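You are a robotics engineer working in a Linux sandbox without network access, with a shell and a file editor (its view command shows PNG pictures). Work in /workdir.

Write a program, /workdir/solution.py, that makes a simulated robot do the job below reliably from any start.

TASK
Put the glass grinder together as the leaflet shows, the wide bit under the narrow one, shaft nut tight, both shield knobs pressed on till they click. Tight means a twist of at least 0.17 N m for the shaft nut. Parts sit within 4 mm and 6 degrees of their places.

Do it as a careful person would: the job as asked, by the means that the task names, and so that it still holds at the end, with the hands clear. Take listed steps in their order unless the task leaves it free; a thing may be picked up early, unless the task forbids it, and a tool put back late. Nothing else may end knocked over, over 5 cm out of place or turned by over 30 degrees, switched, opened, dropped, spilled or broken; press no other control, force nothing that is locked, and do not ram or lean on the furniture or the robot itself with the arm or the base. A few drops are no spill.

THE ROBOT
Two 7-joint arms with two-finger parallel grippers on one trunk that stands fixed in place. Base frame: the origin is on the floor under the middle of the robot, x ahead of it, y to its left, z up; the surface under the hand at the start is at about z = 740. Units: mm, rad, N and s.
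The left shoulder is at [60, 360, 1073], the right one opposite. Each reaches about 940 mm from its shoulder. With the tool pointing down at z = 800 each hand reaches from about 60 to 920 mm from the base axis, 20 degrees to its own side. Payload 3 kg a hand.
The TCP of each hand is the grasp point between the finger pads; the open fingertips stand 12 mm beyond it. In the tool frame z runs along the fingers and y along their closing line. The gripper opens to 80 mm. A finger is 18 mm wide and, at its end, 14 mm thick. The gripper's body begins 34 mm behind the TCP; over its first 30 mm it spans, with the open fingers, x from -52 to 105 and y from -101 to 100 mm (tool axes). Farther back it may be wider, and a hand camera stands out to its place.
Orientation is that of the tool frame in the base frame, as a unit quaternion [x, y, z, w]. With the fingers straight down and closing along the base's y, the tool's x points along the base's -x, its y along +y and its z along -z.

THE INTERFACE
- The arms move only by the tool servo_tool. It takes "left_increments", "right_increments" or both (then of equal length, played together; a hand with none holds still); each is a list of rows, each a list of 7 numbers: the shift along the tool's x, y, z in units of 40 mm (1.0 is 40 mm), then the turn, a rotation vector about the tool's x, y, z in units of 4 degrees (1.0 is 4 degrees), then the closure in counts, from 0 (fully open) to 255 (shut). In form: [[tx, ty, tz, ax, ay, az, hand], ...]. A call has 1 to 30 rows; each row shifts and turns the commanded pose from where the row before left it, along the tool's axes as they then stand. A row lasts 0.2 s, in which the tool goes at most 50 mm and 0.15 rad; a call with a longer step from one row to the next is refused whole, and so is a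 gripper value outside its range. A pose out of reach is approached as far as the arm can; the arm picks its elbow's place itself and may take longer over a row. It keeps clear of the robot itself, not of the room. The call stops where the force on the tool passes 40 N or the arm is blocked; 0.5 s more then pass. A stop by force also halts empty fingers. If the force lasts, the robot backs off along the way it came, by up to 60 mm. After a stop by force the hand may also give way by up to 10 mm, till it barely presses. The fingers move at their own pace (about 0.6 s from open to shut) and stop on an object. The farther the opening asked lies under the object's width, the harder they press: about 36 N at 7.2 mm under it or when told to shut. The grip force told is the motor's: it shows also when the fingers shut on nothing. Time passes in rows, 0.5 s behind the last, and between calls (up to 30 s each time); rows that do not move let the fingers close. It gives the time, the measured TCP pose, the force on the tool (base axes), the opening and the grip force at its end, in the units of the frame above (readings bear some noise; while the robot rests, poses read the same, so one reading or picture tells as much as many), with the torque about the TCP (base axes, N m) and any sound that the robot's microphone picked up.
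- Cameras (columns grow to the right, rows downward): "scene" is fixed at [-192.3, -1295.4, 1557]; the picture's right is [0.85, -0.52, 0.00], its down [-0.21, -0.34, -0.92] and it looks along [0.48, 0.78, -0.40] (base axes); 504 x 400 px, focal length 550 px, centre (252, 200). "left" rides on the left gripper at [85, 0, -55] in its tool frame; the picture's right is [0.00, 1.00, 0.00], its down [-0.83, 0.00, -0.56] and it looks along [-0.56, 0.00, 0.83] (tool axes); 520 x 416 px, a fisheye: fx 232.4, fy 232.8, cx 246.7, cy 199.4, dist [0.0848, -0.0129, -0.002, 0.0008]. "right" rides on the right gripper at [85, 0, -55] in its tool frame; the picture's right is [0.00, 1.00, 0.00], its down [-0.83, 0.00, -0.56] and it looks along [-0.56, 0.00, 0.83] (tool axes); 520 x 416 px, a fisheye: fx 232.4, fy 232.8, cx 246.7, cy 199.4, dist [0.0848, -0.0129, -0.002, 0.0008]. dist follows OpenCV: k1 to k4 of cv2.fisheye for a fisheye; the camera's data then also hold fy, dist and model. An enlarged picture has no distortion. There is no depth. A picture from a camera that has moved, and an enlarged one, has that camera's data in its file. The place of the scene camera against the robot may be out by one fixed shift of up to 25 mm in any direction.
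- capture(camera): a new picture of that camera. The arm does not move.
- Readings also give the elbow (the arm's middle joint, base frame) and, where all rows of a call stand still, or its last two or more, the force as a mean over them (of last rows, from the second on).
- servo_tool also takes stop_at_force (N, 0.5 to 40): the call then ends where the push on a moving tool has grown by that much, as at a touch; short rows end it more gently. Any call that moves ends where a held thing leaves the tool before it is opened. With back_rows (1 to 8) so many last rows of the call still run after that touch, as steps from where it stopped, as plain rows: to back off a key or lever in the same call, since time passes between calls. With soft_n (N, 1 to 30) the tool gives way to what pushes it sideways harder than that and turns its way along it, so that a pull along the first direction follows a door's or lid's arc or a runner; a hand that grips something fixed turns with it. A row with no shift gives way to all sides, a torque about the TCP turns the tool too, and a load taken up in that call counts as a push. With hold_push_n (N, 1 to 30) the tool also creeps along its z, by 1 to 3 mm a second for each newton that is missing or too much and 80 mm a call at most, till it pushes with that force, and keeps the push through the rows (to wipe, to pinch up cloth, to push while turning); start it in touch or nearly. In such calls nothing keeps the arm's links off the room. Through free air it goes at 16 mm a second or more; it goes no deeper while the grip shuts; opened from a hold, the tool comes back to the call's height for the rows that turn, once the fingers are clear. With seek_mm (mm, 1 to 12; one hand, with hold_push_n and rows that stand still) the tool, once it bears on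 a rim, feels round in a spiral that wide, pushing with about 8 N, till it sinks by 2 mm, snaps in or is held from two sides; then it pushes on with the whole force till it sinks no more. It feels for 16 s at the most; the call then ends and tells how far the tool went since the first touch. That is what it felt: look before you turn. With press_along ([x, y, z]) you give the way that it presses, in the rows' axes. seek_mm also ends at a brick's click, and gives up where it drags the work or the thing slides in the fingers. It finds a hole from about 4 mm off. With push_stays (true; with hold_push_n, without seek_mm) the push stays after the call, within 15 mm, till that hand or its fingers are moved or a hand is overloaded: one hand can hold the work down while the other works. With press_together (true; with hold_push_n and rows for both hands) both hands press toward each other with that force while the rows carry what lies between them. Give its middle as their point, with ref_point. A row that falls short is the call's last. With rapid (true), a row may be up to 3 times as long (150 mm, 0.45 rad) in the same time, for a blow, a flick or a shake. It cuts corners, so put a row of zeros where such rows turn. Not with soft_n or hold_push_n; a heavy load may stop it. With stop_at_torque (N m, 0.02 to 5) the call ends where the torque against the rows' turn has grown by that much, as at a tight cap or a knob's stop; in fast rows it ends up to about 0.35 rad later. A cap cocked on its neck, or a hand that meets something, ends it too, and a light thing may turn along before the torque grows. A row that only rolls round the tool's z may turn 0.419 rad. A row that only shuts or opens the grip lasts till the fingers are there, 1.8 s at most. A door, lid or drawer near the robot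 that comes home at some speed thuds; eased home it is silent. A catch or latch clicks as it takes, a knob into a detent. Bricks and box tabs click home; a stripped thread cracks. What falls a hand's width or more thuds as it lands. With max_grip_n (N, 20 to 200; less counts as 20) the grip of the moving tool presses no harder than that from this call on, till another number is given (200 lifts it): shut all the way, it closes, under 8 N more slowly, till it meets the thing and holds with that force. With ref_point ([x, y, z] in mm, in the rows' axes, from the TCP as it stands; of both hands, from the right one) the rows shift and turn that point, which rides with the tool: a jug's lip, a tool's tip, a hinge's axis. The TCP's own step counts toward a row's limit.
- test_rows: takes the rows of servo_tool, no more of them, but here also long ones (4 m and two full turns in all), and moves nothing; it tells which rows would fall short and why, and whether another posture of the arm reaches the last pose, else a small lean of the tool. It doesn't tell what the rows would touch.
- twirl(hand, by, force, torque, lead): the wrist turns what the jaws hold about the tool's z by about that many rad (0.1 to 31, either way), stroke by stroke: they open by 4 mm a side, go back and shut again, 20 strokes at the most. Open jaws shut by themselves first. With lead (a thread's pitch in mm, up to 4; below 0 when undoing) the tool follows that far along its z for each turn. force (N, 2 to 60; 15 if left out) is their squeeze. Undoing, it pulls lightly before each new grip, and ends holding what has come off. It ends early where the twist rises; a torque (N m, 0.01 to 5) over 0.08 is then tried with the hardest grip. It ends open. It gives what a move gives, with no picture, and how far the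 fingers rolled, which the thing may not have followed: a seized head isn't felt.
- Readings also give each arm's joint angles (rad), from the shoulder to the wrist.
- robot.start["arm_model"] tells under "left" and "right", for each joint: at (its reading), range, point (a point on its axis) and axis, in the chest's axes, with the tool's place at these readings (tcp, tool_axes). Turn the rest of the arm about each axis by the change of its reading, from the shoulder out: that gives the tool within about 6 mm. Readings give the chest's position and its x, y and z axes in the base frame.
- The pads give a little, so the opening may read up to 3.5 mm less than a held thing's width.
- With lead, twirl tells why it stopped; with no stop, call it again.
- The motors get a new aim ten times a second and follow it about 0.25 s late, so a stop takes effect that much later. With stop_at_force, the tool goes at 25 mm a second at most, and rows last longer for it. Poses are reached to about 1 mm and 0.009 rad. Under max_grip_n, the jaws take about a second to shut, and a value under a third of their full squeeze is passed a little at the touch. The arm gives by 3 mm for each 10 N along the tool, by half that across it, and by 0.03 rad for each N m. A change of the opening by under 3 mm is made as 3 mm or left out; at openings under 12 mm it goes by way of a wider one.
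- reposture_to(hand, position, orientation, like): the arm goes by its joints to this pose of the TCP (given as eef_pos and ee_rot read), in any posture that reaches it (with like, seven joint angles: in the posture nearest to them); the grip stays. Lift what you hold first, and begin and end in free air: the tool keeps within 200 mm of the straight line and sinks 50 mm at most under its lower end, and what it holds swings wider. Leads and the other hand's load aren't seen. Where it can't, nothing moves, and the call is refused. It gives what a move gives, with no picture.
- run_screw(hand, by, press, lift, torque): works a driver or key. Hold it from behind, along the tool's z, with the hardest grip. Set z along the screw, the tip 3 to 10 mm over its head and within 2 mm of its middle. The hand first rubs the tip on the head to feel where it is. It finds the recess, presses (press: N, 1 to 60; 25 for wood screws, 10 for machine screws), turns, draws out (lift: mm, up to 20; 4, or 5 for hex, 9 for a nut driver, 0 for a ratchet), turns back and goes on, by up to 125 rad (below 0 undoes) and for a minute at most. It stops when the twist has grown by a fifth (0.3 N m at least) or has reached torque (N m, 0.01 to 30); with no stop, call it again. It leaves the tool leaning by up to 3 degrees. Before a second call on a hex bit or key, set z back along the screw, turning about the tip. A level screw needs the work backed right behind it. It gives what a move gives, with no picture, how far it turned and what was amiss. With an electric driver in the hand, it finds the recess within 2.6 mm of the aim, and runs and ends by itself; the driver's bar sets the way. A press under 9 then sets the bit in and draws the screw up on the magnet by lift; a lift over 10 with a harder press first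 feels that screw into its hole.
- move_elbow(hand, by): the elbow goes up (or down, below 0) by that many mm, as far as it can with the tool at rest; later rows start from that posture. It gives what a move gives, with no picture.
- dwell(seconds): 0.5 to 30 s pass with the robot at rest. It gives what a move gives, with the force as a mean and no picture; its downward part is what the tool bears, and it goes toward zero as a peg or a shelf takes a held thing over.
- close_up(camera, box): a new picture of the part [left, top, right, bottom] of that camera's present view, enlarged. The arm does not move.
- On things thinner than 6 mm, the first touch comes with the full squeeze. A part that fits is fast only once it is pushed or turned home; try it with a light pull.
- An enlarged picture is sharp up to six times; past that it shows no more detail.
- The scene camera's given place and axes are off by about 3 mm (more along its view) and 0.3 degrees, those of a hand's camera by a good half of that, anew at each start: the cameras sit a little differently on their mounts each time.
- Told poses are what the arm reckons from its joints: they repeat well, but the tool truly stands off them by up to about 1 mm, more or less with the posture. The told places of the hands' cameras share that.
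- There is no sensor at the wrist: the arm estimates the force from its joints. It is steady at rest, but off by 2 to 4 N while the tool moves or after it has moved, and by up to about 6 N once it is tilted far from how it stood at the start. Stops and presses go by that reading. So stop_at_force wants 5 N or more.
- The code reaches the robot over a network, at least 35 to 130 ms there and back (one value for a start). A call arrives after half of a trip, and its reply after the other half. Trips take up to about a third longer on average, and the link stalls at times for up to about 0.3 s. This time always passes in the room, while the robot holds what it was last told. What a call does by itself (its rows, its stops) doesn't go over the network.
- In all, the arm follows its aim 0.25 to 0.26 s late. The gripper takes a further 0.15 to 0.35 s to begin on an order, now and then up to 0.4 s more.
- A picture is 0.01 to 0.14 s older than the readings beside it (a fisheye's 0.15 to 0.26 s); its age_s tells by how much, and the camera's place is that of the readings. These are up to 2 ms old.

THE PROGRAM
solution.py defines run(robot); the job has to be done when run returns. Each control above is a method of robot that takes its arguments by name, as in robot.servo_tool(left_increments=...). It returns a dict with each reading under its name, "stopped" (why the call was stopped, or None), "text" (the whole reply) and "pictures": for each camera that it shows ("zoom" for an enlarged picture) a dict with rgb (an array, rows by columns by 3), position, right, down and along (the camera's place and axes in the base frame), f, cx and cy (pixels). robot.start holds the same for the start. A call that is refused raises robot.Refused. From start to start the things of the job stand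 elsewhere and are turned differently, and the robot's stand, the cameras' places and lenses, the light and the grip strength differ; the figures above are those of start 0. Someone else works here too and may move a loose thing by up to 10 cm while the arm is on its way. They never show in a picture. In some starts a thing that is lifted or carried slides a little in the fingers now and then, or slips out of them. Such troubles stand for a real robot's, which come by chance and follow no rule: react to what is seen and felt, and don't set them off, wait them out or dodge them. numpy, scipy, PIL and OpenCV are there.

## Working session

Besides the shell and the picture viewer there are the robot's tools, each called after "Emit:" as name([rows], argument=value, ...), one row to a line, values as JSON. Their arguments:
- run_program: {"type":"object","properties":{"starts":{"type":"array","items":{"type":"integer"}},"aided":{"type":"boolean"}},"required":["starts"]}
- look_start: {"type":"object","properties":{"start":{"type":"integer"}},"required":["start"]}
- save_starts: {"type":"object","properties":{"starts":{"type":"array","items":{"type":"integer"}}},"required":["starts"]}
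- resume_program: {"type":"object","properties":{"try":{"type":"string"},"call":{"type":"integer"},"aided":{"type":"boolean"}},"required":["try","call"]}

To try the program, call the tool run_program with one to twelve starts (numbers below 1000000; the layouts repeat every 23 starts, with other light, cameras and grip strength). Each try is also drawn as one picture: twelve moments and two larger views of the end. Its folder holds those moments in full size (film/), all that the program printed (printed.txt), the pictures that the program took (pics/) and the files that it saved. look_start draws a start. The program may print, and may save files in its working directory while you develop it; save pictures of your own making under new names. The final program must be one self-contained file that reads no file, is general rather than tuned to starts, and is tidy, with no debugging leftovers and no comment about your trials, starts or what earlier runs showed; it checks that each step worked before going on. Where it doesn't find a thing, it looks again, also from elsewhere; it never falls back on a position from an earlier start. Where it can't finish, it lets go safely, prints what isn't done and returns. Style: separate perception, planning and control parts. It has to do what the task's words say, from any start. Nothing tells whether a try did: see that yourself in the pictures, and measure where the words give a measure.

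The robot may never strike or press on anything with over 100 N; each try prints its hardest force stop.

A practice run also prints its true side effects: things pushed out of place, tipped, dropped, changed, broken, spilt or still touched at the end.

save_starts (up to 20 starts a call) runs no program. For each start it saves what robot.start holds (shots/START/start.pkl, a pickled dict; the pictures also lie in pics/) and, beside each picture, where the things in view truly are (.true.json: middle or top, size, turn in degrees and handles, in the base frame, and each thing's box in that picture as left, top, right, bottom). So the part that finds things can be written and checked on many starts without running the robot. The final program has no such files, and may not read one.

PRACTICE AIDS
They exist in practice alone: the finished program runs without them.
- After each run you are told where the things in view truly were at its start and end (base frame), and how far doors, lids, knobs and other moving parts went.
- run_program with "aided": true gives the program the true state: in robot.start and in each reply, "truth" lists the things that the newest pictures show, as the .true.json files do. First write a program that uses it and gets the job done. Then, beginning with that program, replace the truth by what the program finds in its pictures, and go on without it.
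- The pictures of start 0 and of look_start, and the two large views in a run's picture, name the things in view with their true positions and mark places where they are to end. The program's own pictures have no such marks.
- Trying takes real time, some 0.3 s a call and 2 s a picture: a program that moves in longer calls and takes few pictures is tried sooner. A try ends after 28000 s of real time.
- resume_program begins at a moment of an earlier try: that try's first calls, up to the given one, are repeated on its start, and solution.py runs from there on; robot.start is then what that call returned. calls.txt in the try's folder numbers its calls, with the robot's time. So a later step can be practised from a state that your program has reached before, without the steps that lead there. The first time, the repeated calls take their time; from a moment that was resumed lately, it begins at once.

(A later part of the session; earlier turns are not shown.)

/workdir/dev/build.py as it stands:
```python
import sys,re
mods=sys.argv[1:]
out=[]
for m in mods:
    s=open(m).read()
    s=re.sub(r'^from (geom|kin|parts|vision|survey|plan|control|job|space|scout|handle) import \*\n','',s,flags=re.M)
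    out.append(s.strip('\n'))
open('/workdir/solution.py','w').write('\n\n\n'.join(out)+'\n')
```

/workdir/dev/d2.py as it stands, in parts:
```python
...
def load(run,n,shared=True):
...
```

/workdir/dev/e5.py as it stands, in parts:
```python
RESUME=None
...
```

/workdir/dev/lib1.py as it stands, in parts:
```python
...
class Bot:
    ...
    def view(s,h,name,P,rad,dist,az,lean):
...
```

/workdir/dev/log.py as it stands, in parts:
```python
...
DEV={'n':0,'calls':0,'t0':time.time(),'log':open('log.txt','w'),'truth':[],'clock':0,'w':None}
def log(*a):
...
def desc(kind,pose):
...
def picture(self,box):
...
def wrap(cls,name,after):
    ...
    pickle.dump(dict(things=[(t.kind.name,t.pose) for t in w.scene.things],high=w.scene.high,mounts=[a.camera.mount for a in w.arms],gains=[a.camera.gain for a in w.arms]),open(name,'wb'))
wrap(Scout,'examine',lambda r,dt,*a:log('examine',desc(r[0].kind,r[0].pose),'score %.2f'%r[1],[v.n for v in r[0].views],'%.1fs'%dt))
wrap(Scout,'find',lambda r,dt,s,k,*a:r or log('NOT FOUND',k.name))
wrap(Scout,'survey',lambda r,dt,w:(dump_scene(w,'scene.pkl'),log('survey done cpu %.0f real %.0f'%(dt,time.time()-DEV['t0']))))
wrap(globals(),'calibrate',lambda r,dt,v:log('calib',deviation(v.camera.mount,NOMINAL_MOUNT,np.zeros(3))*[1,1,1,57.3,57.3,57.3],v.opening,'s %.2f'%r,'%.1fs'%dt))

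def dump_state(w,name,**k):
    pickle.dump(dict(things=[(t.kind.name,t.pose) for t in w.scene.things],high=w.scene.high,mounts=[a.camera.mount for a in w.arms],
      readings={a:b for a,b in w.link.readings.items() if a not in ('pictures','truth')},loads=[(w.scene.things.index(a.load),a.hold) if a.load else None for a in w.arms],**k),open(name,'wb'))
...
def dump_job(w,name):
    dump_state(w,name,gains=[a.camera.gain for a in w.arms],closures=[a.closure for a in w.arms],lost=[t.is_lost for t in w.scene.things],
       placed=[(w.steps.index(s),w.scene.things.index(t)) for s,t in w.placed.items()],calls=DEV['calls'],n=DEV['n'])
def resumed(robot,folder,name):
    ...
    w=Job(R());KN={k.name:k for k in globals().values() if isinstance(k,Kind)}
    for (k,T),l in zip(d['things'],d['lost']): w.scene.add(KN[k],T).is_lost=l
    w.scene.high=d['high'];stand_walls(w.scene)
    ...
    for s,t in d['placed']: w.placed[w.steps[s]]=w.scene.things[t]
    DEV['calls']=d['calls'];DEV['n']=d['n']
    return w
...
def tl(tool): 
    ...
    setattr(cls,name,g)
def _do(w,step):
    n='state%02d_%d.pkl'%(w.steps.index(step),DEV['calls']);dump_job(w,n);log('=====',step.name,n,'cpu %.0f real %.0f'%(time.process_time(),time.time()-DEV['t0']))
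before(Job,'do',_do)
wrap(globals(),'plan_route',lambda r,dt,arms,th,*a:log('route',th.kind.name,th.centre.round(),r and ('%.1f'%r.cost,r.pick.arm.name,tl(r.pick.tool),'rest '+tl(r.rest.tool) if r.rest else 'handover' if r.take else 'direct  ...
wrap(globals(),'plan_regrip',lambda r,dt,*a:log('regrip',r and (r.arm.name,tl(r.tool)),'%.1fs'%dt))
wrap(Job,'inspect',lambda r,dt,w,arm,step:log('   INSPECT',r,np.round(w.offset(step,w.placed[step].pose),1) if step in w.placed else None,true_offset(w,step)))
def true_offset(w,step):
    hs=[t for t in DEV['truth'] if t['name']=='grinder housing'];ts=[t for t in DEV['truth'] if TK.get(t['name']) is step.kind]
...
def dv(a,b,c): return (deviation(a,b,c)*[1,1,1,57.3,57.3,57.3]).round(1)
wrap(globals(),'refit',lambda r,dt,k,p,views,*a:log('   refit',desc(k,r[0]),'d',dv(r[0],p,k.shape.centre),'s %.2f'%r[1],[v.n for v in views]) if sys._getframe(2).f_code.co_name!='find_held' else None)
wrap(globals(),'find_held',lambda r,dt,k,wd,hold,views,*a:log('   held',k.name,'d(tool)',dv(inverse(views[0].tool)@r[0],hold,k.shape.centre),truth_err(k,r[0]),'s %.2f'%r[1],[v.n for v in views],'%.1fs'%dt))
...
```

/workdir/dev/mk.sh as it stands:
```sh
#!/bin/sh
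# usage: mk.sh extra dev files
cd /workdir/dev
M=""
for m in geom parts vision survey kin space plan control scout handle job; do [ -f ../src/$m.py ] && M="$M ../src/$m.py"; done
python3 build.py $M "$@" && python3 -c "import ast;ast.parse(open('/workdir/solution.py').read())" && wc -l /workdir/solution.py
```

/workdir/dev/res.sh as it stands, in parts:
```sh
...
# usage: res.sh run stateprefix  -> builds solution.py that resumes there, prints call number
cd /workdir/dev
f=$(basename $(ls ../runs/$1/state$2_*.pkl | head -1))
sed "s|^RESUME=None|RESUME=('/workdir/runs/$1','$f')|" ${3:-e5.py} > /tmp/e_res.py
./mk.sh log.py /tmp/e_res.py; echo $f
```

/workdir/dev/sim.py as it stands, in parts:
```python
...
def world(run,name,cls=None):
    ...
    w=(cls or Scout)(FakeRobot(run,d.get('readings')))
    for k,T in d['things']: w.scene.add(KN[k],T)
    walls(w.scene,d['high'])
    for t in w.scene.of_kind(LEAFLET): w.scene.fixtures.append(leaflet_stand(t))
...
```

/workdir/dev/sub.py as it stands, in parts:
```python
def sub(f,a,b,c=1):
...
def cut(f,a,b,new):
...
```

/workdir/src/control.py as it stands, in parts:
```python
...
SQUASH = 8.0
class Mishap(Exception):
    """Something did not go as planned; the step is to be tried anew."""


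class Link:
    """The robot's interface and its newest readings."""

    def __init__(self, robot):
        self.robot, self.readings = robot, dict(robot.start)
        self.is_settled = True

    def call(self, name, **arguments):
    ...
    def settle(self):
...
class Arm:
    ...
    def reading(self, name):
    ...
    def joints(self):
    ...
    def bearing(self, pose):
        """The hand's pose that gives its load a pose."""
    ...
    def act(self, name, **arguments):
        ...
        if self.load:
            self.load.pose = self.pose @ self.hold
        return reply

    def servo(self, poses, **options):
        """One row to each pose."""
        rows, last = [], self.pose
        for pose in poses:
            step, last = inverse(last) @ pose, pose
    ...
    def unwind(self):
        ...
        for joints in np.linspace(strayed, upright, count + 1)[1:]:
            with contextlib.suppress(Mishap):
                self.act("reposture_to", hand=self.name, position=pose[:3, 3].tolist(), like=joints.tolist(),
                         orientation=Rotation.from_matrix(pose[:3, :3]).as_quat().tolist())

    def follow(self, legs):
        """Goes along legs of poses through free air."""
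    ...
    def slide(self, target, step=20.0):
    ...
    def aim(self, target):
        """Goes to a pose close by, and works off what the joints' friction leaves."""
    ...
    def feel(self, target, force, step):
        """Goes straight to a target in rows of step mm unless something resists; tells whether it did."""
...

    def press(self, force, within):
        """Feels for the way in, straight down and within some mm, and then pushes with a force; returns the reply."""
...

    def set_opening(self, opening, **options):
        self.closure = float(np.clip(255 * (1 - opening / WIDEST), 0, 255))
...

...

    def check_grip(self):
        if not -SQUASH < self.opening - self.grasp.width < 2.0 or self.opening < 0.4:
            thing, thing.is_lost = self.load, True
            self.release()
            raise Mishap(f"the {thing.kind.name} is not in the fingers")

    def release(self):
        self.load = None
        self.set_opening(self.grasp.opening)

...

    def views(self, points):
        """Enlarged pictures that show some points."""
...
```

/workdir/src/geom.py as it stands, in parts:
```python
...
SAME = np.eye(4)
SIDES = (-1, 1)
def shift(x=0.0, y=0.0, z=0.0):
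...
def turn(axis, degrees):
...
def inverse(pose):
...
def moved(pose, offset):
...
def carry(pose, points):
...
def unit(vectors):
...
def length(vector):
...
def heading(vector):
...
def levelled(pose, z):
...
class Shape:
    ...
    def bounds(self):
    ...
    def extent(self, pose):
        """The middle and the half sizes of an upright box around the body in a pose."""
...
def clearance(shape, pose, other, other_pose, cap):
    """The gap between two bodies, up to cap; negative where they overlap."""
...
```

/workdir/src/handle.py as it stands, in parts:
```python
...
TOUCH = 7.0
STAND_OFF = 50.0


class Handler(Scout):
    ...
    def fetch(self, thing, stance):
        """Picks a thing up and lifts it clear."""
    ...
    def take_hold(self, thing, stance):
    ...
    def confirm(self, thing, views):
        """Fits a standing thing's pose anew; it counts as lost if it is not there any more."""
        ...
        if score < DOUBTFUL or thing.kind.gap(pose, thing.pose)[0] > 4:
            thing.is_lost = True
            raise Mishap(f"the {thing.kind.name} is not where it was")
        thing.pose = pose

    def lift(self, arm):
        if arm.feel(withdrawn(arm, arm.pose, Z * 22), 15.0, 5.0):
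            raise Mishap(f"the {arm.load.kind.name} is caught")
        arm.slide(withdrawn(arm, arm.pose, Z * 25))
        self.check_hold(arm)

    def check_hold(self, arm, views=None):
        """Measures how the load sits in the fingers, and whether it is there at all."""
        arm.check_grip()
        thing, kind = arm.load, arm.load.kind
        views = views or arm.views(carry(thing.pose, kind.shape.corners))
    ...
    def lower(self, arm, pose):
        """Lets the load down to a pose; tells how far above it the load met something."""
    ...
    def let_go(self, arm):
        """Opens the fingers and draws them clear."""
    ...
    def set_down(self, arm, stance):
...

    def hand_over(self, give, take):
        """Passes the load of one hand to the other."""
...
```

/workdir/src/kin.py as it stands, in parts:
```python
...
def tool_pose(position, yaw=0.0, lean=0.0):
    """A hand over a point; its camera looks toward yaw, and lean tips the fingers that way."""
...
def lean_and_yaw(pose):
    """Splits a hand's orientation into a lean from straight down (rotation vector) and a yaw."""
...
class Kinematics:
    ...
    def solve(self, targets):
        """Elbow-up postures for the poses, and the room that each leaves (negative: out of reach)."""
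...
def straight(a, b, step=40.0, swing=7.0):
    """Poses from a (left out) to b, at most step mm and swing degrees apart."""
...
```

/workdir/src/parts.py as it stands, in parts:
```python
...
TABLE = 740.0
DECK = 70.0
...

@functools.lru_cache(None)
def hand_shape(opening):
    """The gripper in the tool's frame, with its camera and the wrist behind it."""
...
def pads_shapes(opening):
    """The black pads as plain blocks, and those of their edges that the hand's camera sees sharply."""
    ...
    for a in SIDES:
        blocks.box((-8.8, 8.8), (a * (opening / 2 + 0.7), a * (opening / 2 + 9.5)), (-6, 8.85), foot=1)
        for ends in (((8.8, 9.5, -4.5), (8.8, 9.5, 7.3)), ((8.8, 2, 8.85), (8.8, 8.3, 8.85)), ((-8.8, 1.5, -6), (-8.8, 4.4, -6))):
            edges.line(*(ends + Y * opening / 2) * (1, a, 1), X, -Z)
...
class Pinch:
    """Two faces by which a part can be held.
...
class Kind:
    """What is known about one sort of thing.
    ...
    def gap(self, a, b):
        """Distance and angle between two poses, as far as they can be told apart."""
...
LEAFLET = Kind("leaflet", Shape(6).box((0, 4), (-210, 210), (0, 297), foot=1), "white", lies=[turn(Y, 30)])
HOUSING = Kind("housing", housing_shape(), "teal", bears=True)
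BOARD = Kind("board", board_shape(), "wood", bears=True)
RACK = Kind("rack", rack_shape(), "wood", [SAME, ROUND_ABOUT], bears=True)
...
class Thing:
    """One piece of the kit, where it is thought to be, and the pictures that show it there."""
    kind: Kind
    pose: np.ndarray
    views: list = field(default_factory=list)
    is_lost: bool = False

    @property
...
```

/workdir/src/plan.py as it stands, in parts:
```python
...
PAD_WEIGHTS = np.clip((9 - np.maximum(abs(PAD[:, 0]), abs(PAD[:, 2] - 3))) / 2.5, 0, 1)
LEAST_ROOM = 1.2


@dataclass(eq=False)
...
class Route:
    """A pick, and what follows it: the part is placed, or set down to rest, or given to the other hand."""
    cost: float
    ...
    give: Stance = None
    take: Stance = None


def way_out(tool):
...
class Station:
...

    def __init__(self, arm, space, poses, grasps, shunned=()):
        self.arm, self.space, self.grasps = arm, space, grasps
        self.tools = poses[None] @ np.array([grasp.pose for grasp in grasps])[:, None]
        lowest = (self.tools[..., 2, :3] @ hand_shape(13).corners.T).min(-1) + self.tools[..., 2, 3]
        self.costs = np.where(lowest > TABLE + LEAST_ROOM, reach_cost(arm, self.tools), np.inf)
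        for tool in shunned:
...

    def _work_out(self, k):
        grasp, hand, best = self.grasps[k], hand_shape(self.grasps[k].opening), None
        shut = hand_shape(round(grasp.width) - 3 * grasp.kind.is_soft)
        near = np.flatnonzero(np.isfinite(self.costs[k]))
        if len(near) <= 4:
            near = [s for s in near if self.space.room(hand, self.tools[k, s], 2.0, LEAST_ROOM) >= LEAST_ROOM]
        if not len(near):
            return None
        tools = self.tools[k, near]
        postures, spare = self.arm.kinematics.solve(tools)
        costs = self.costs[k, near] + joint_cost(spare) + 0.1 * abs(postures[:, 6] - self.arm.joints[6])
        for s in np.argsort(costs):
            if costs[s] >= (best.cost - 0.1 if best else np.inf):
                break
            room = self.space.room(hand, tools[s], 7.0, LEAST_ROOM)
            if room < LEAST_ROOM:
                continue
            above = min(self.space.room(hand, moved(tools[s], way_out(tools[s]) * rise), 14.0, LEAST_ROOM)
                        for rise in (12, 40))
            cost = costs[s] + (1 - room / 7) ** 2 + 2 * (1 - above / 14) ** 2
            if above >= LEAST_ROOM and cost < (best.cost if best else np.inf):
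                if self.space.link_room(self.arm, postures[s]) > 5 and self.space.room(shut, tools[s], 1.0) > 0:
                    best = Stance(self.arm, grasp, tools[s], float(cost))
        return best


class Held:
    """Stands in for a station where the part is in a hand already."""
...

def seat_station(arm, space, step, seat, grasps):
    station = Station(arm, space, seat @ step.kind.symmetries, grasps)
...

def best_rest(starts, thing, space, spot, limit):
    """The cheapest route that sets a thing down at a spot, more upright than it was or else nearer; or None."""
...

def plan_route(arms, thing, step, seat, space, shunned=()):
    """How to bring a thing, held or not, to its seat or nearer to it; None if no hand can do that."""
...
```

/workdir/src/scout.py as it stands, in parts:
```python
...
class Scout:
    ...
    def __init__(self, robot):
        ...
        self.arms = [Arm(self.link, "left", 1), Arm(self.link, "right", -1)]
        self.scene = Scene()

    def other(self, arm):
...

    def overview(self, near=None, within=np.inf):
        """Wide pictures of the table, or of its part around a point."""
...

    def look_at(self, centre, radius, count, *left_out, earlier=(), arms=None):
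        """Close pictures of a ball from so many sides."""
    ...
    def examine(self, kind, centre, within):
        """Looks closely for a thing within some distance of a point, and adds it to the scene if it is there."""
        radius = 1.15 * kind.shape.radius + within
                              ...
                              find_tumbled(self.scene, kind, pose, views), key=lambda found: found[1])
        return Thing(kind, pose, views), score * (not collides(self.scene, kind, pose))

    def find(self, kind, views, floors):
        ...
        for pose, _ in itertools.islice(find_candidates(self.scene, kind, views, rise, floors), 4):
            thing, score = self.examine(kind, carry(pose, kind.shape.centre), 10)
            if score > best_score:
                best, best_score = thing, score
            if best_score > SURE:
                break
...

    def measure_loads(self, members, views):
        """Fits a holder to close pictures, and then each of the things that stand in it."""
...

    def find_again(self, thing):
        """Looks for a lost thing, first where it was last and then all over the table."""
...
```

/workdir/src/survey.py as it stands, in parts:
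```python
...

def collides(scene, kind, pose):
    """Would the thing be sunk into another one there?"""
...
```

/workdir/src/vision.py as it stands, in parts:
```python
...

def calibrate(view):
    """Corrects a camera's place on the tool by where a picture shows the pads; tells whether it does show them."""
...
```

```bash
cd /workdir/dev && cat > /tmp/p4.py <<'EOF'
import sys; sys.path.insert(0,'/workdir/dev')
from sub import *
# ---- calibration
sub('src/parts.py','(-6, 8.85), foot=1)','(-5.6, 9.25), foot=1)')
sub('src/parts.py','((8.8, 2, 8.85), (8.8, 8.3, 8.85)), ((-8.8, 1.5, -6), (-8.8, 4.4, -6))','((8.8, 2, 9.25), (8.8, 8.3, 9.25)), ((-8.8, 1.5, -5.6), (-8.8, 6, -5.6))')
cut('src/vision.py','def calibrate(','@functools.lru_cache(None)\ndef lying_turns','''def camera_shift(view):
    """How far a camera sits off its place on the tool, going by where its picture shows the pads."""
    blocks, edges = pads_shapes(view.opening)
    trust = belief((4, 4, 4), (0.05, 0.05, 0.05), view.tool[:3, :3], view.eye - carry(view.tool, blocks.centre))
    view.hand = (edges, view.tool)
    rough, _ = search(Kind("pads", blocks, "black"), [view.tool], patch(8, 0.7, X, Y, Z), [view], [], 0.7, trust, 6)
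    seen = fit(edges, rough, [view], [], trust, (1.0, 0.7, 0.5, 0.5))
    return carry(inverse(seen), view.eye) - view.camera.mount[:3, 3]


''')
sub('src/parts.py','''    """One piece of the kit, where it is thought to be, and the pictures that show it there."""
    kind: Kind
    pose: np.ndarray
    views: list = field(default_factory=list)
    is_lost: bool = False
''','''    """One piece of the kit, and where it is thought to be."""
    kind: Kind
    pose: np.ndarray
''')
# ---- plan
sub('src/plan.py','LEAST_ROOM = 1.2\n','LEAST_ROOM = 1.2\nHOVER = 4.0\n')
sub('src/plan.py','''    """A pick, and what follows it: the part is placed, or set down to rest, or given to the other hand."""''','''    """A pick, and what follows it: the part is placed, set down to rest, given to the other hand or dragged."""''')
sub('src/plan.py','''    take: Stance = None
''','''    take: Stance = None
    drag: Stance = None
''')
sub('src/plan.py','''    def __init__(self, arm, space, poses, grasps, shunned=()):
        self.arm, self.space, self.grasps = arm, space, grasps
''','''    def __init__(self, arm, space, poses, grasps, least=LEAST_ROOM, shunned=()):
        self.arm, self.space, self.grasps, self.least = arm, space, grasps, least
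''')
sub('src/plan.py','lowest > TABLE + LEAST_ROOM','lowest > TABLE + least')
cut('src/plan.py','    def _work_out','class Held','''    def _work_out(self, k):
        grasp, hand, least, best = self.grasps[k], hand_shape(self.grasps[k].opening), self.least, None
        shut = hand_shape(round(grasp.width) - 3 * grasp.kind.is_soft)
        near = np.flatnonzero(np.isfinite(self.costs[k]))
        if len(near) <= 4:
            near = [s for s in near if self.space.room(hand, self.tools[k, s], 2.0, least) >= least]
        if not len(near):
            return None
        tools = self.tools[k, near]
        postures, spare = self.arm.kinematics.solve(tools)
        costs = self.costs[k, near] + joint_cost(spare) + 0.1 * abs(postures[:, 6] - self.arm.joints[6])
        for s in np.argsort(costs):
            if costs[s] >= (best.cost - 0.1 if best else np.inf):
                break
            room = self.space.room(hand, tools[s], 7.0, least)
            if room < least:
                continue
            above = min(self.space.room(hand, withdrawn(self.arm, tools[s], way_out(tools[s]) * rise), 14.0, least)
                        for rise in (12, 30, 50))
            cost = costs[s] + (1 - room / 7) ** 2 + 2 * (1 - above / 14) ** 2
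            if above >= least and cost < (best.cost if best else np.inf):
                if self.space.link_room(self.arm, postures[s]) > 5 and self.space.room(shut, tools[s], 1.0) > least - 1.2:
                    best = Stance(self.arm, grasp, tools[s], float(cost))
        return best


''')
cut('src/plan.py','def seat_station','def best_rest','''def seat_station(arm, space, step, seat, grasps, least=LEAST_ROOM):
    station = Station(arm, space, seat @ step.kind.symmetries, grasps, least)
    if step.screwed:
        station.bounds[[abs(grasp.pose[2, 2]) < 0.995 or length(grasp.pose[:2, 3]) > 2 for grasp in grasps]] = np.inf
    return station


def plan_regrip(arms, step, seat, space):
    """The stance in which a hand can hold a part all the way down to its seat, or None."""
    for least, arm in itertools.product((LEAST_ROOM, 0.0), arms):
        station = seat_station(arm, space, step, seat, grasps_of(step.kind), least)
        found = best_carry(station, station)
        if found:
            return found[1]
    return None


@functools.lru_cache(None)
def touches_of(kind):
    """Poses in which the parted fingertips hover over a flat thing, priced by how far off its middle."""
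    low, high = kind.shape.boxes[0]
    pinch, touches = Pinch(SAME, 16, (0, 0)), []
    places = itertools.product(*np.linspace(low + 12, high - 12, 5).T[:2], [high[2] + HOVER])
    for place, yaw, lean in itertools.product(places, range(0, 360, 15), (0, -20, -35, -46)):
        tool = tool_pose(place, yaw, lean) @ shift(9, 0, -12)
        tips = carry(tool, [(-9, 24 * side, 12) for side in SIDES])[:, :2]
        if (tips > low[:2]).all() and (tips < high[:2]).all():
            touches.append(Grasp(kind, tool, pinch, length(place[:2] - kind.shape.centre[:2]) / 60))
    return touches


def best_drag(arms, thing, space):
    """The cheapest route on which a hand's fingertips draw a flat thing nearer, or None."""
    arm = min(arms, key=lambda arm: length(arm.kinematics.shoulder - thing.centre))
    home, shape = unit((arm.kinematics.shoulder - thing.centre) * (1, 1, 0)), thing.kind.shape
    space = Space(body for body in space.bodies if body[0].extent(body[1])[:, 2].sum() > TABLE + 1)
    least, ends = min(15.0, space.room(shape, thing.pose, 15.0) - 1), []
    for swing in (0, -20, 20, -40, 40):
        poses = (moved(thing.pose, carry(turn(Z, swing), home) * far) for far in range(15, 136, 15))
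        ends += list(itertools.takewhile(lambda pose: space.room(shape, pose, 15.0) >= least, poses))[2:]
    if not ends:
        return None
    end = min(ends, key=lambda pose: length(pose[:3, 3] - arm.kinematics.shoulder))
    found = best_carry(*(Station(arm, space, pose[None], touches_of(thing.kind)) for pose in (thing.pose, end)))
    return found and Route(found[0] + 20, found[1], drag=found[2])


''')
cut('src/plan.py','def plan_route',None,'''def plan_route(arms, thing, step, seat, space, shunned):
    """How to bring a thing, held or not, to its seat or nearer to it; None if no hand can do that."""
    kind, seat = thing.kind, moved(seat, Z * step.short)
    held = [Held(arm) for arm in arms if arm.load is thing]
    starts = held or [Station(arm, space, thing.pose @ kind.symmetries, grasps_of(kind), shunned=shunned) for arm in arms]
    best = Route(np.inf, None)
    for start in starts:
        end = seat_station(start.arm, space, step, seat, start.grasps, -0.5 if held else LEAST_ROOM)
        found = best_carry(start, end, best.cost)
        best = Route(found[0], found[1], place=found[2]) if found else best
    if best.cost < (np.inf if held else 6.0):
        return best
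    if kind.can_be_set_down:
        best = best_rest(starts, thing, space, find_free_spot(arms, space), best.cost) or best
    elif kind.bears and not held:
        return best if best.pick else best_drag(arms, thing, space)
    else:
        for start in starts:
            taker = arms[start.arm is arms[0]]
            route = best_handover(start, seat_station(taker, space, step, seat, grasps_of(kind)), space)
            best = route if route and route.cost + 2.0 < best.cost else best
    return best if best.pick else None
''')
# ---- control
sub('src/control.py','''    """Something did not go as planned; the step is to be tried anew."""
''','''    """Something did not go as planned; the step is to be tried anew."""


class Loss(Mishap):
    """A thing is not where it was thought to be."""

    def __init__(self, thing, place):
        super().__init__(f"the {thing.kind.name} is not {place}")
        self.thing = thing
''')
sub('src/control.py','''            self.load.pose = self.pose @ self.hold
        return reply
''','''            self.load.pose = self.pose @ self.hold
            if "left the tool" in str(reply["stopped"]):
                self.link.settle()
                self.check_grip()
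                raise Mishap(f"the {self.load.kind.name} has slipped")
        return reply
''')
cut('src/control.py','    def press(','    def set_opening','''    def press(self, force, poses, **options):
        """Pushes straight down with a force while it goes through some poses; returns the reply."""
        return self.servo(poses, hold_push_n=force, press_along=(-self.pose[2, :3]).tolist(), **options)

''')
cut('src/control.py','    def check_grip','    def release','''    def check_grip(self):
        is_slack = self.reading("finger_force") < 1.0
        if is_slack or not -SQUASH < self.opening - self.grasp.width < 2.0 or self.opening < 0.4:
            thing = self.load
            self.release()
            raise Loss(thing, "in the fingers")

''')
sub('src/control.py','''    def views(self, points):''','''    def calibrate(self):
        """Finds the camera's true place on the tool from pictures of the pads."""
        shifts = []
        for opening in (70, 50, 30):
            self.set_opening(opening)
            shifts.append(camera_shift(self.views(carry(self.pose, pads_shapes(opening)[0].corners))[0]))
        self.camera.mount = moved(self.camera.mount, np.median(shifts, axis=0))
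        self.set_opening(60)

    def views(self, points):''')
# ---- scout
sub('src/scout.py','''        self.scene = Scene()
''','''        self.scene, self.last_seen = Scene(), {}
''')
cut('src/scout.py','    def overview','    def look_at','''    def overview(self, near=None, within=np.inf, swing=0):
        """Wide pictures of the table, or of its part around a point."""
        views = []
        for arm in self.arms[::-1]:
            for x, y, yaw in OVERVIEWS[arm.name]:
                if near is None or length(near[:2] - (x, y) - 40 * turn(Z, yaw)[:2, 0]) < within:
                    with contextlib.suppress(Mishap):
                        self.go(arm, tool_pose((x, y, OVERVIEW_HEIGHT), yaw - swing * arm.side))
                        views.append(arm.picture(OVERVIEW_BOX))
        return views

''')
sub('src/scout.py','"""Looks closely for a thing within some distance of a point, and adds it to the scene if it is there."""','"""Looks closely for a thing within some distance of a point; returns it, and how well the pictures agree."""')
sub('src/scout.py','Thing(kind, pose, views), score','Thing(kind, pose), score')
sub('src/scout.py','''            thing, score = self.examine(kind, carry(pose, kind.shape.centre), 10)
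            if score > best_score:
                best, best_score = thing, score
''','''            with contextlib.suppress(Mishap):
                thing, score = self.examine(kind, carry(pose, kind.shape.centre), 10)
                if score > best_score:
                    best, best_score = thing, score
''')
cut('src/scout.py','    def find_again',None,'''    def forget(self, thing):
        self.scene.things.remove(thing)
        self.last_seen[thing.kind] = thing.centre

    def look_for(self, kind):
        """Looks for a missing thing where it was last, then all over the table, and then from other sides."""
        near = self.last_seen.pop(kind, None)
        for within, swing in ((230, 0), (np.inf, 0), (np.inf, 70))[near is None:]:
            views = self.overview(near, within, swing)
            if views and self.find(kind, views, [thing for thing in self.scene.things if thing.kind.bears]):
                return
        raise Mishap(f"the {kind.name} is nowhere to be seen")

    def survey(self):
        """Finds the cameras' true places on the hands, the table's bounds and the whole kit."""
        for arm in self.arms:
            arm.calibrate()
        scene, views = self.scene, self.overview()
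        for arm in self.arms:
            arm.camera.balance([view for view in views if view.camera is arm.camera])
        find_walls(scene, views)
        scene.fixtures.append(leaflet_stand(scene.add(LEAFLET, self.find_fixture(LEAFLET, views, 130))))
        housing = scene.add(HOUSING, self.find_fixture(HOUSING, views, DECK))
        board, rack = (self.find_holder(*holder, views) for holder in ((BOARD, "wood", 14), (RACK, "yellow", 50)))
        self.measure_housing([housing])
        self.measure_loads(board, self.look_at(board[0].centre + 30 * Z, 135, 3, *board))
        self.measure_loads(rack, self.look_at(rack[0].centre + 30 * Z, 100, 3, *rack))
        for kind in LOOSE_KINDS:
            self.find(kind, views, board[:1] if kind.shape.radius < 60 else ())
''')
sub('src/scout.py','''    def measure_loads(''','''    def measure_housing(self, members):
        """Fits the housing to close pictures, along with the parts that ride on it."""
        housing, *riders = members
        views = self.look_at(housing.centre, 150, 3, *members)
        guesses = [levelled(housing.pose, TABLE) @ turn(Z, yaw) for yaw in (0, -1.5, 1.5, -3, 3)]
        pose, _ = search(HOUSING, guesses, patch(12, 1.5, X, Y), views, self.scene.bodies(housing), 1.5, LEVEL, 3)
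        refit_group(self.scene, members, views, pose, LEVEL)

    def measure_loads(''')
# ---- handle
sub('src/handle.py','''            thing.is_lost = True
            raise Mishap(f"the {thing.kind.name} is not where it was")
''','''            raise Loss(thing, "where it was")
''')
cut('src/handle.py','    def lift','    def check_hold','''    def lift(self, arm):
        """Draws the load out of whatever it stands in."""
        space, (shape, pose) = Space(self.obstacles()), arm.load.body
        rise = next((rise for rise in (22, 35, 50, 65) if space.room(shape, moved(pose, Z * rise), 2.0) > 0), 80)
        if arm.feel(withdrawn(arm, arm.pose, Z * rise), 15.0, 5.0):
            raise Mishap(f"the {arm.load.kind.name} is caught")
        arm.slide(withdrawn(arm, arm.pose, Z * 25))
        self.check_hold(arm)

''')
sub('src/handle.py','''    def hand_over(''','''    def drag(self, thing, start, end):
        """Draws a flat thing along the table under the fingertips."""
        arm = start.arm
        self.go(arm, withdrawn(arm, start.tool, Z * STAND_OFF))
        arm.set_opening(start.grasp.opening)
        self.confirm(thing, arm.views(carry(thing.pose, thing.kind.shape.corners)))
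        arm.slide(moved(start.tool, Z * 10))
        arm.feel(moved(start.tool, -Z * (HOVER + 5)), TOUCH, 2.0)
        touch, way = arm.pose, end.tool[:3, 3] - start.tool[:3, 3]
        arm.press(DRAGGING, [touch] * 4 + straight(touch, moved(touch, way), 6.0))
        thing.pose = moved(thing.pose, (arm.pose[:3, 3] - touch[:3, 3]) * (1, 1, 0))
        arm.servo(straight(arm.pose, moved(arm.pose, Z * STAND_OFF), 8.0))
        raise Loss(thing, "measured where it has been dragged")

    def hand_over(''')
sub('src/handle.py','STAND_OFF = 50.0\n','DRAGGING = 10.0\nSTAND_OFF = 50.0\n')
EOF
python3 /tmp/p4.py
cat > ../src/job.py <<'EOF'
from handle import *

# ======================================================================
# CONTROL: the job, step by step
# ======================================================================

TRIES = 7
LIGHT_PUSH = 15.0
TWIST = 0.25
PITCH = 1.25


class Job(Handler):
    """Puts the grinder together. placed holds the parts that are in or on their seats, secured the steps felt to hold."""

    def __init__(self, robot):
        super().__init__(robot)
        self.steps, self.placed, self.secured, self.shunned = leaflet_steps(), {}, set(), []

    @property
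    def housing(self):
        return self.scene.of_kind(HOUSING)[0]

    def seat_of(self, step):
        """Where a step's part belongs, going by the housing and by the parts that take it."""
        home = self.housing.pose
        mates = [(mate, place) for mate, place in step.mates if mate in self.placed]
        if not mates:
            return home @ step.seat
        planned = np.array([(*place, step.seat[2, 3] + step.entry) for _, place in mates])
        actual = np.array([carry(inverse(home) @ self.placed[mate].pose @ inverse(mate.seat), point)
                           for (mate, _), point in zip(mates, planned)])
        swing = heading(actual[-1] - actual[0]) - heading(planned[-1] - planned[0])
        return home @ shift(*actual.mean(0)[:2]) @ turn(Z, swing) @ shift(*-planned.mean(0)[:2]) @ step.seat

    def above(self, step, height):
        return moved(self.seat_of(step), Z * height)

    def offset(self, step, pose):
        """How far a pose of a step's part is beside its seat, above it, and turned against it."""
        seat = self.seat_of(step)
        way = carry(pose, step.kind.shape.centre) - carry(seat, step.kind.shape.centre)
        return length(way[:2]), way[2], step.kind.gap(pose, seat)[1]

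    def refit_assembly(self, views, start, trust):
        """Fits the housing, with all that is on it, to pictures; tells how well they agree."""
        refit_group(self.scene, [self.housing, *self.placed.values()], views, start, trust)
        return agreement(HOUSING, self.housing.pose, views, self.scene.bodies(self.housing))

    def refit_mates(self, step, views):
        """Measures how the parts that take a step's part stand within the play of their own seats."""
        for mate in {mate for mate, _ in step.mates if mate in self.placed}:
            thing, lean = self.placed[mate], 1.0 if mate.kind is POST else 0.05
            trust = belief((0.4, 0.4, 0.1), (lean, lean, 0.3), pivot=-thing.kind.shape.centre)
            thing.pose, _ = refit(thing.kind, thing.pose, views, self.scene.bodies(thing), trust)

    def route_for(self, step, thing):
        return plan_route(self.arms, thing, step, self.seat_of(step), Space(self.obstacles(thing)), self.shunned)

    def loose(self, kind):
        return [thing for thing in self.scene.of_kind(kind) if thing not in self.placed.values()]

    def take_up(self, step):
        """Gets a step's part into a hand that can seat it; returns the stance in which it can."""
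        for _ in range(10):
            things = [arm.load for arm in self.arms if arm.load] or self.loose(step.kind)
            routes = [(route, thing) for thing in things if (route := self.route_for(step, thing))]
            if not routes:
                raise Mishap(f"no hand can bring the {step.name} to its seat")
            route, thing = min(routes, key=lambda pair: pair[0].cost)
            if route.drag:
                self.drag(thing, route.pick, route.drag)
            elif route.pick.arm.load is None:
                self.shunned.append(route.pick.tool)
                self.fetch(thing, route.pick)
            elif route.place:
                return route.place
            elif route.rest:
                self.set_down(route.pick.arm, route.rest)
            else:
                self.hand_over(route.give, route.take)
        raise Mishap(f"the {step.name} does not come to lie as needed")

    def line_up(self, stance, step):
        """Brings a hand's load right over its seat, going by sight."""
        arm, shape, space = stance.arm, step.kind.shape, Space(self.obstacles())
        arm.hold = inverse(stance.tool) @ self.above(step, step.short)
        height = next(height for height in itertools.count(step.entry + 30, 10)
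                      if space.room(shape, self.above(step, height), 10) >= 10)
        self.go(arm, withdrawn(arm, arm.bearing(self.seat_of(step)), Z * height))
        wide = arm.views(carry(self.housing.pose, HOUSING.shape.corners))
        self.refit_assembly(wide, levelled(self.housing.pose, TABLE), belief((2, 2, 1), (0.3, 0.3, 0.5)))
        self.check_hold(arm)
        arm.slide(withdrawn(arm, arm.bearing(self.seat_of(step)), Z * height))
        if arm.feel(arm.bearing(self.above(step, step.entry + 5)), TOUCH, 5.0):
            raise Mishap(f"the {step.name} met something on its way down")
        close = arm.views(np.vstack([carry(pose, shape.corners) for pose in (self.above(step, step.entry - 10), arm.load.pose)]))
        self.check_hold(arm, close)
        self.refit_assembly(wide + close, self.housing.pose, belief((0.7, 0.7, 0.5), (0.15, 0.15, 0.2)))
        self.refit_mates(step, wide + close)
        arm.aim(arm.bearing(self.above(step, step.entry + 2.5)))

    def insert(self, arm, step, short):
        """Lets the load down till it is short mm above its seat; where it catches, feels for the way and pushes."""
        if step.push > LIGHT_PUSH:
            arm.set_opening(0)
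        left = self.lower(arm, self.above(step, short))
        for _ in range(5):
            if left < 3 and (step in self.secured or not step.clicks):
                break
            self.push(arm, step, seek_mm=3)
            before, left = left, self.offset(step, arm.load.pose)[1] - short
            if before - left < 1.5:
                break
        if 1.2 < left < 3 or left < 3 and step.clicks and step not in self.secured:
            self.push(arm, step)

    def push(self, arm, step, **options):
        reply = arm.press(step.push, [arm.pose] * (2 if options else 8), **options)
        if step.clicks and "click" in reply["text"]:
            self.secured.add(step)

    def screw_down(self, arm, step):
        """Starts the load on its thread and turns it till it is tight."""
        thing = arm.load
        if self.offset(step, thing.pose)[1] > step.entry and self.lower(arm, self.above(step, step.entry - 4)) > 5:
            self.push(arm, step, seek_mm=3)
        arm.load = None
        self.placed[step] = thing
        for _ in range(5):
            stopped = arm.act("twirl", hand=arm.name, by=31, force=15, torque=TWIST, lead=PITCH)["stopped"]
            if "rose to the torque" in str(stopped):
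                self.secured.add(step)
                break
        thing.pose = self.seat_of(step)

    def drive(self, arm, step, short):
        """Puts the load, which is lined up, into its seat and lets it go."""
        thing = arm.load
        if step.screwed:
            self.screw_down(arm, step)
        else:
            self.insert(arm, step, short)
            if self.offset(step, thing.pose)[1] > step.entry - 2.5:
                raise Mishap(f"the {step.name} does not go into its seat")
        self.placed[step] = thing
        self.let_go(arm)
        self.inspect(step, arm.views(carry(thing.pose, thing.kind.shape.corners)))

    def drive_on(self, step):
        """Takes a new hold of a part that stands proud of its seat, and drives it on."""
        thing = self.placed[step]
        stance = plan_regrip(self.arms, step, self.seat_of(step), Space(self.obstacles(thing)))
        if stance is None:
            raise Mishap(f"no hand can get at the {step.name}")
        height = self.offset(step, thing.pose)[1]
        thing.pose = self.above(step, height)
        stance.tool = moved(stance.tool, Z * height)
        self.take_hold(thing, stance)
        del self.placed[step]
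        self.drive(stance.arm, step, 0.0)

    def inspect(self, step, views):
        """Measures how far a placed part is above its seat; it is lost if it is not there at all."""
        thing = self.placed[step]
        for _ in range(2):
            pose, score = find_seated(step, self.seat_of(step), views, self.scene.bodies(thing))
            beside, height, angle = self.offset(step, pose)
            if score > DOUBTFUL and beside < 3.5 and angle < (5 if height < 3 else 20):
                thing.pose = pose if height > 2.5 else self.seat_of(step)
                return
            views = self.look_at(thing.centre, 15 + 1.1 * thing.kind.shape.radius, 2, thing, earlier=views)
        raise Loss(thing, "in its seat")

    def is_done(self, step):
        return (step in self.placed and self.offset(step, self.placed[step].pose)[1] < 1
                and (step in self.secured or not (step.screwed or step.clicks)))

    def forget(self, thing):
        super().forget(thing)
        self.placed = {step: part for step, part in self.placed.items() if part is not thing}
        self.secured &= set(self.placed)

    def recover(self):
        """Draws the hands up from whatever they have met."""
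        for arm in self.arms:
            if arm.pose[2, 3] < 1020:
                with contextlib.suppress(Mishap):
                    arm.servo(straight(arm.pose, withdrawn(arm, arm.pose, Z * 40), 5.0), stop_at_force=30)

    def attempt(self, step):
        if step in self.placed:
            self.drive_on(step)
        elif self.loose(step.kind):
            stance = self.take_up(step)
            self.line_up(stance, step)
            self.drive(stance.arm, step, step.short)
        else:
            self.look_for(step.kind)

    def do(self, step):
        """Does one step, over again if need be; tells whether it is done."""
        self.shunned = []
        for _ in range(TRIES):
            if self.is_done(step):
                break
            try:
                self.attempt(step)
            except Mishap as mishap:
                print(f"{step.name}: {mishap}")
                if isinstance(mishap, Loss):
                    self.forget(mishap.thing)
                self.recover()
        return self.is_done(step)

    def assemble(self):
        for step in self.steps:
            if not self.do(step):
                break
        for arm in self.arms:
            self.park(arm)
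EOF
cat > /tmp/p5.py <<'EOF'
import sys; sys.path.insert(0,'/workdir/dev')
from sub import *
sub('src/survey.py','def collides(','''def find_seated(step, seat, views, blockers):
    """The pose of a part in its seat or on the way into it, and how well the pictures agree."""
    kind, lean = step.kind, 2.0 if step.kind.shape.radius < 100 else 1.0
    trust = belief((1, 1, 0.7), (lean, lean, 1))
    home = refit(kind, seat, views, blockers, trust)
    heights = np.arange(0, step.entry + 2, 1.0)[:, None] * Z
    proud = search(kind, [seat], heights, views, blockers, 1.2, trust, 3)
    return proud if proud[1] > home[1] + 0.05 else home


def collides(''')
cut('dev/log.py',"wrap(Scout,'examine'","wrap(Scout,'find'","wrap(Scout,'examine',lambda r,dt,*a:log('examine',desc(r[0].kind,r[0].pose),'score %.2f'%r[1],'%.1fs'%dt))\n")
cut('dev/log.py',"wrap(globals(),'calibrate'","\ndef dump_state","wrap(Arm,'calibrate',lambda r,dt,a:log('calib',a.camera.mount[:3,3]-NOMINAL_MOUNT[:3,3]))\nwrap(Scout,'measure_housing',lambda r,dt,w,m:log('housing',desc(HOUSING,m[0].pose)))\nwrap(Scout,'measure_loads',lambda r,dt,w,m,v:[log('load',desc(t.kind,t.pose)) for t in m[1:]])\n")
sub('dev/log.py',"lost=[t.is_lost for t in w.scene.things]","secured=[w.steps.index(s) for s in w.secured]")
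sub('dev/log.py',"for (k,T),l in zip(d['things'],d['lost']): w.scene.add(KN[k],T).is_lost=l","for k,T in d['things']: w.scene.add(KN[k],T)\n    w.secured={w.steps[s] for s in d.get('secured',[s for s,t in d['placed']])}")
sub('dev/log.py',"    DEV['calls']=d['calls']","    for s,t in w.placed.items():\n        if 'secured' not in d: t.pose=w.housing.pose@s.seat\n    DEV['calls']=d['calls']")
cut('dev/log.py',"wrap(Job,'inspect'","def true_offset","""wrap(globals(),'find_seated',lambda r,dt,step,seat,views,*a:log('   SEATED',np.round(DEV['w'].offset(step,r[0]),1),'s %.2f'%r[1],true_offset(DEV['w'],step),[v.n for v in views]))\n""")
sub('dev/log.py',"if sys._getframe(2).f_code.co_name!='find_held'","if sys._getframe(2).f_code.co_name not in ('find_held','find_seated','measure_loads')")
sub('dev/log.py',"'handover' if r.take else","'handover' if r.take else 'drag '+tl(r.drag.tool) if r.drag else")
sub('dev/log.py',"def _do(w,step):\n","def _do(w,step):\n    if w.is_done(step): return\n")
sub('dev/log.py',"wrap(Scout,'survey',","import resource\nwrap(Scout,'survey',")
open('/workdir/dev/e5.py','w').write('''RESUME=None
def run(robot):
    try:
        if RESUME: w=resumed(robot,*RESUME)
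        else:
            w=Job(robot);w.survey()
        for step in w.steps:
            if not w.do(step):
                log('FAILED',step.name);dump_job(w,'failed%02d_%d.pkl'%(w.steps.index(step),DEV['calls']))
                if any(a.load for a in w.arms): break
        for a in w.arms: w.park(a)
        print('not done:',[s.name for s in w.steps if not w.is_done(s)])
    except Exception: log(traceback.format_exc());print('EXC',traceback.format_exc()[-300:])
    log('END cpu %.0f real %.0f mem %d'%(time.process_time(),time.time()-DEV['t0'],resource.getrusage(0).ru_maxrss/1000))
''')
EOF
python3 /tmp/p5.py; ./res.sh 030_start4 08; grep -n "END" ../runs/030_start4/log.txt; grep -n "twirl" ../runs/030_start4/log.txt | cut -c1-420
```

```text
2622 /workdir/solution.py
state08_667.pkl
226:[128 c671 t1238] END cpu 51 real 1266
181:[118 c599 t992]    twirl left {'hand': 'left', 'by': 31, 'force': 15, 'torque': 0.25, 'lead': 1.25} [697.7, 196.7, 897.8] F [0.5, 0.8, 1.1] w 35.7 0.2 fingers rolled: 18.151|strokes: 7
182:[118 c600 t1054]    twirl left {'hand': 'left', 'by': 31, 'force': 15, 'torque': 0.25, 'lead': 1.25} [698.0, 196.2, 894.2] F [0.2, 1.5, 0.0] w 35.7 0.1 fingers rolled: 15.708|strokes: 6
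183:[118 c601 t1089]    twirl left {'hand': 'left', 'by': 31, 'force': 15, 'torque': 0.25, 'lead': 1.25} [697.5, 197.2, 893.6] F [-0.2, 1.7, 0.8] w 36.0 0.2 fingers rolled: 3.892|strokes: 4|stopped: the twist at the wrist rose to the torque asked for
```

```bash
cd /workdir/dev && cat > t22.py <<'EOF'
from sim import *
from job import *
def tl(tool): 
    l,y=lean_and_yaw(tool);return '%s yaw %.0f lean %.0f'%(tool[:3,3].round(),y,np.degrees(length(l)))
def desc(r): return r and ('%.1f'%r.cost,r.pick.arm.name,tl(r.pick.tool),'rest' if r.rest else 'handover' if r.take else 'drag '+tl(r.drag.tool) if r.drag else 'direct')
def plan_all(run,name,verbose=False):
    w,d=world(run,name,Job)
    for s,t in d.get('placed',[]): w.placed[w.steps[s]]=w.scene.things[t]
    out=[]
    for step in w.steps:
        if step in w.placed: continue
        t=time.time();tags=[]
        if not w.loose(step.kind): out.append(step.name+':MISSING');continue
        for k in range(4):
            rs=[(w.route_for(step,th),th) for th in w.loose(step.kind)];ok=[x for x in rs if x[0]]
            if not ok: tags.append('NONE');th=rs[0][1];break
            r,th=min(ok,key=lambda x:x[0].cost)
            if verbose: print(step.name,desc(r))
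            tags.append(r.pick.arm.name[0]+('r' if r.rest else 'h' if r.take else 'd' if r.drag else '')+'%.0f'%r.cost)
            if r.rest: th.pose=r.rest.part
            elif r.drag: th.pose=r.drag.part
            else: break
        if step.short: tags.append('regrip' if plan_regrip(w.arms,step,w.seat_of(step),Space(w.obstacles(th))) else 'NOREGRIP')
        th.pose=w.seat_of(step);w.placed[step]=th
        out.append('%s:%s%s'%(step.name.split()[-1],'>'.join(tags),'(%.0fs)'%(time.time()-t) if time.time()-t>6 else ''))
    print(run,' '.join(out),flush=True)
if __name__=='__main__':
    for run in sys.argv[1:]: plan_all(run,'scene.pkl')
EOF
(python3 t22.py 030_start4 030_start16 &  python3 t22.py 030_start12 029_start0; wait) 2>&1 | tail
```

```text
    for run in sys.argv[1:]: plan_all(run,'scene.pkl')
                             ~~~~~~~~^^^^^^^^^^^^^^^^^
  File "/workdir/dev/t22.py", line 7, in plan_all
    w,d=world(run,name,Job)
        ~~~~~^^^^^^^^^^^^^^
  File "/workdir/dev/sim.py", line 15, in world
    d=pickle.load(open(f'/workdir/runs/{run}/{name}','rb'))
                  ~~~~^^^^^^^^^^^^^^^^^^^^^^^^^^^^^^^^^^^^
FileNotFoundError: [Errno 2] No such file or directory: '/workdir/runs/029_start0/scene.pkl'
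030_start16 tray:l1 seal:r1>regrip(8s) block:NONE sponge:l4 bit:l2 bit:r2 nut:l1 grid:l1 grid:ld22>l2 fence:r1 guard:r2 guard:l2 guard:r0 post:l1 post:r1 shield:l1 knob:r3 knob:r6
```

```bash
cd /workdir/dev && ls ../runs/*/scene.pkl; (python3 t22.py 030_start4 013_start0 &  python3 t22.py 030_start12; wait) 2>&1 | tail; cat > t23.py <<'EOF'
from t22 import *
def why(run,name,k,which=0):
    w,d=world(run,name,Job);step=w.steps[k]
    for s in w.steps[:k]:
        th=w.loose(s.kind)[0];th.pose=w.seat_of(s);w.placed[s]=th
    th=w.loose(step.kind)[which];sp=Space(w.obstacles(th));print(th.centre,heading(th.pose[:3,0]),'high',w.scene.high)
    print([(t.kind.name,round(clearance(*th.body,*t.body,80.))) for t in w.scene.things if t is not th and clearance(*th.body,*t.body,80.)<80])
    for arm in w.arms:
        st=Station(arm,sp,th.pose@th.kind.symmetries,grasps_of(th.kind))
        ks=np.flatnonzero(np.isfinite(st.bounds));ok=[k for k in ks if st.best(k)]
        print(arm.name,len(ks),len(ok),[tl(st.best(k).tool) for k in ok[:3]],'dist',length((th.centre-arm.kinematics.shoulder)[:2]))
why(sys.argv[1],'scene.pkl',int(sys.argv[2]))
EOF
python3 t23.py 030_start16 2
```

```text
../runs/012_start2/scene.pkl
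../runs/012_start3/scene.pkl
../runs/015_start0/scene.pkl
../runs/030_start12/scene.pkl
../runs/030_start16/scene.pkl
../runs/030_start4/scene.pkl
    for run in sys.argv[1:]: plan_all(run,'scene.pkl')
                             ~~~~~~~~^^^^^^^^^^^^^^^^^
  File "/workdir/dev/t22.py", line 7, in plan_all
    w,d=world(run,name,Job)
        ~~~~~^^^^^^^^^^^^^^
  File "/workdir/dev/sim.py", line 15, in world
    d=pickle.load(open(f'/workdir/runs/{run}/{name}','rb'))
                  ~~~~^^^^^^^^^^^^^^^^^^^^^^^^^^^^^^^^^^^^
FileNotFoundError: [Errno 2] No such file or directory: '/workdir/runs/013_start0/scene.pkl'
030_start12 tray:l1 seal:l1>regrip(12s) block:r4 sponge:l0 bit:l2 bit:l1 nut:l1 grid:l1 grid:ld23>l1 fence:NONE guard:l3 guard:l1 guard:l2 post:l1 post:l1 shield:l0 knob:l1 knob:l1
[ 901.07 -147.32  751.02] 81.71920842092172 high [1048.  800.]
[('rack', 27), ('wide guard', 24), ('narrow guard', 50), ('narrow guard', 64)]
left 0 0 [] dist 982.1621172500035
right 129 0 [] dist 867.0867634903044
```

```bash
cd /workdir/dev && cat > e8.py <<'EOF'
def run(robot):
    try:
        w=Job(robot);w.survey();dump_job(w,'state00_%d.pkl'%DEV['calls'])
    except Exception: log(traceback.format_exc());print('EXC',traceback.format_exc()[-300:])
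    log('END cpu %.0f real %.0f mem %d'%(time.process_time(),time.time()-DEV['t0'],resource.getrusage(0).ru_maxrss/1000))
EOF
./mk.sh log.py e8.py
```

```text
2613 /workdir/solution.py
```

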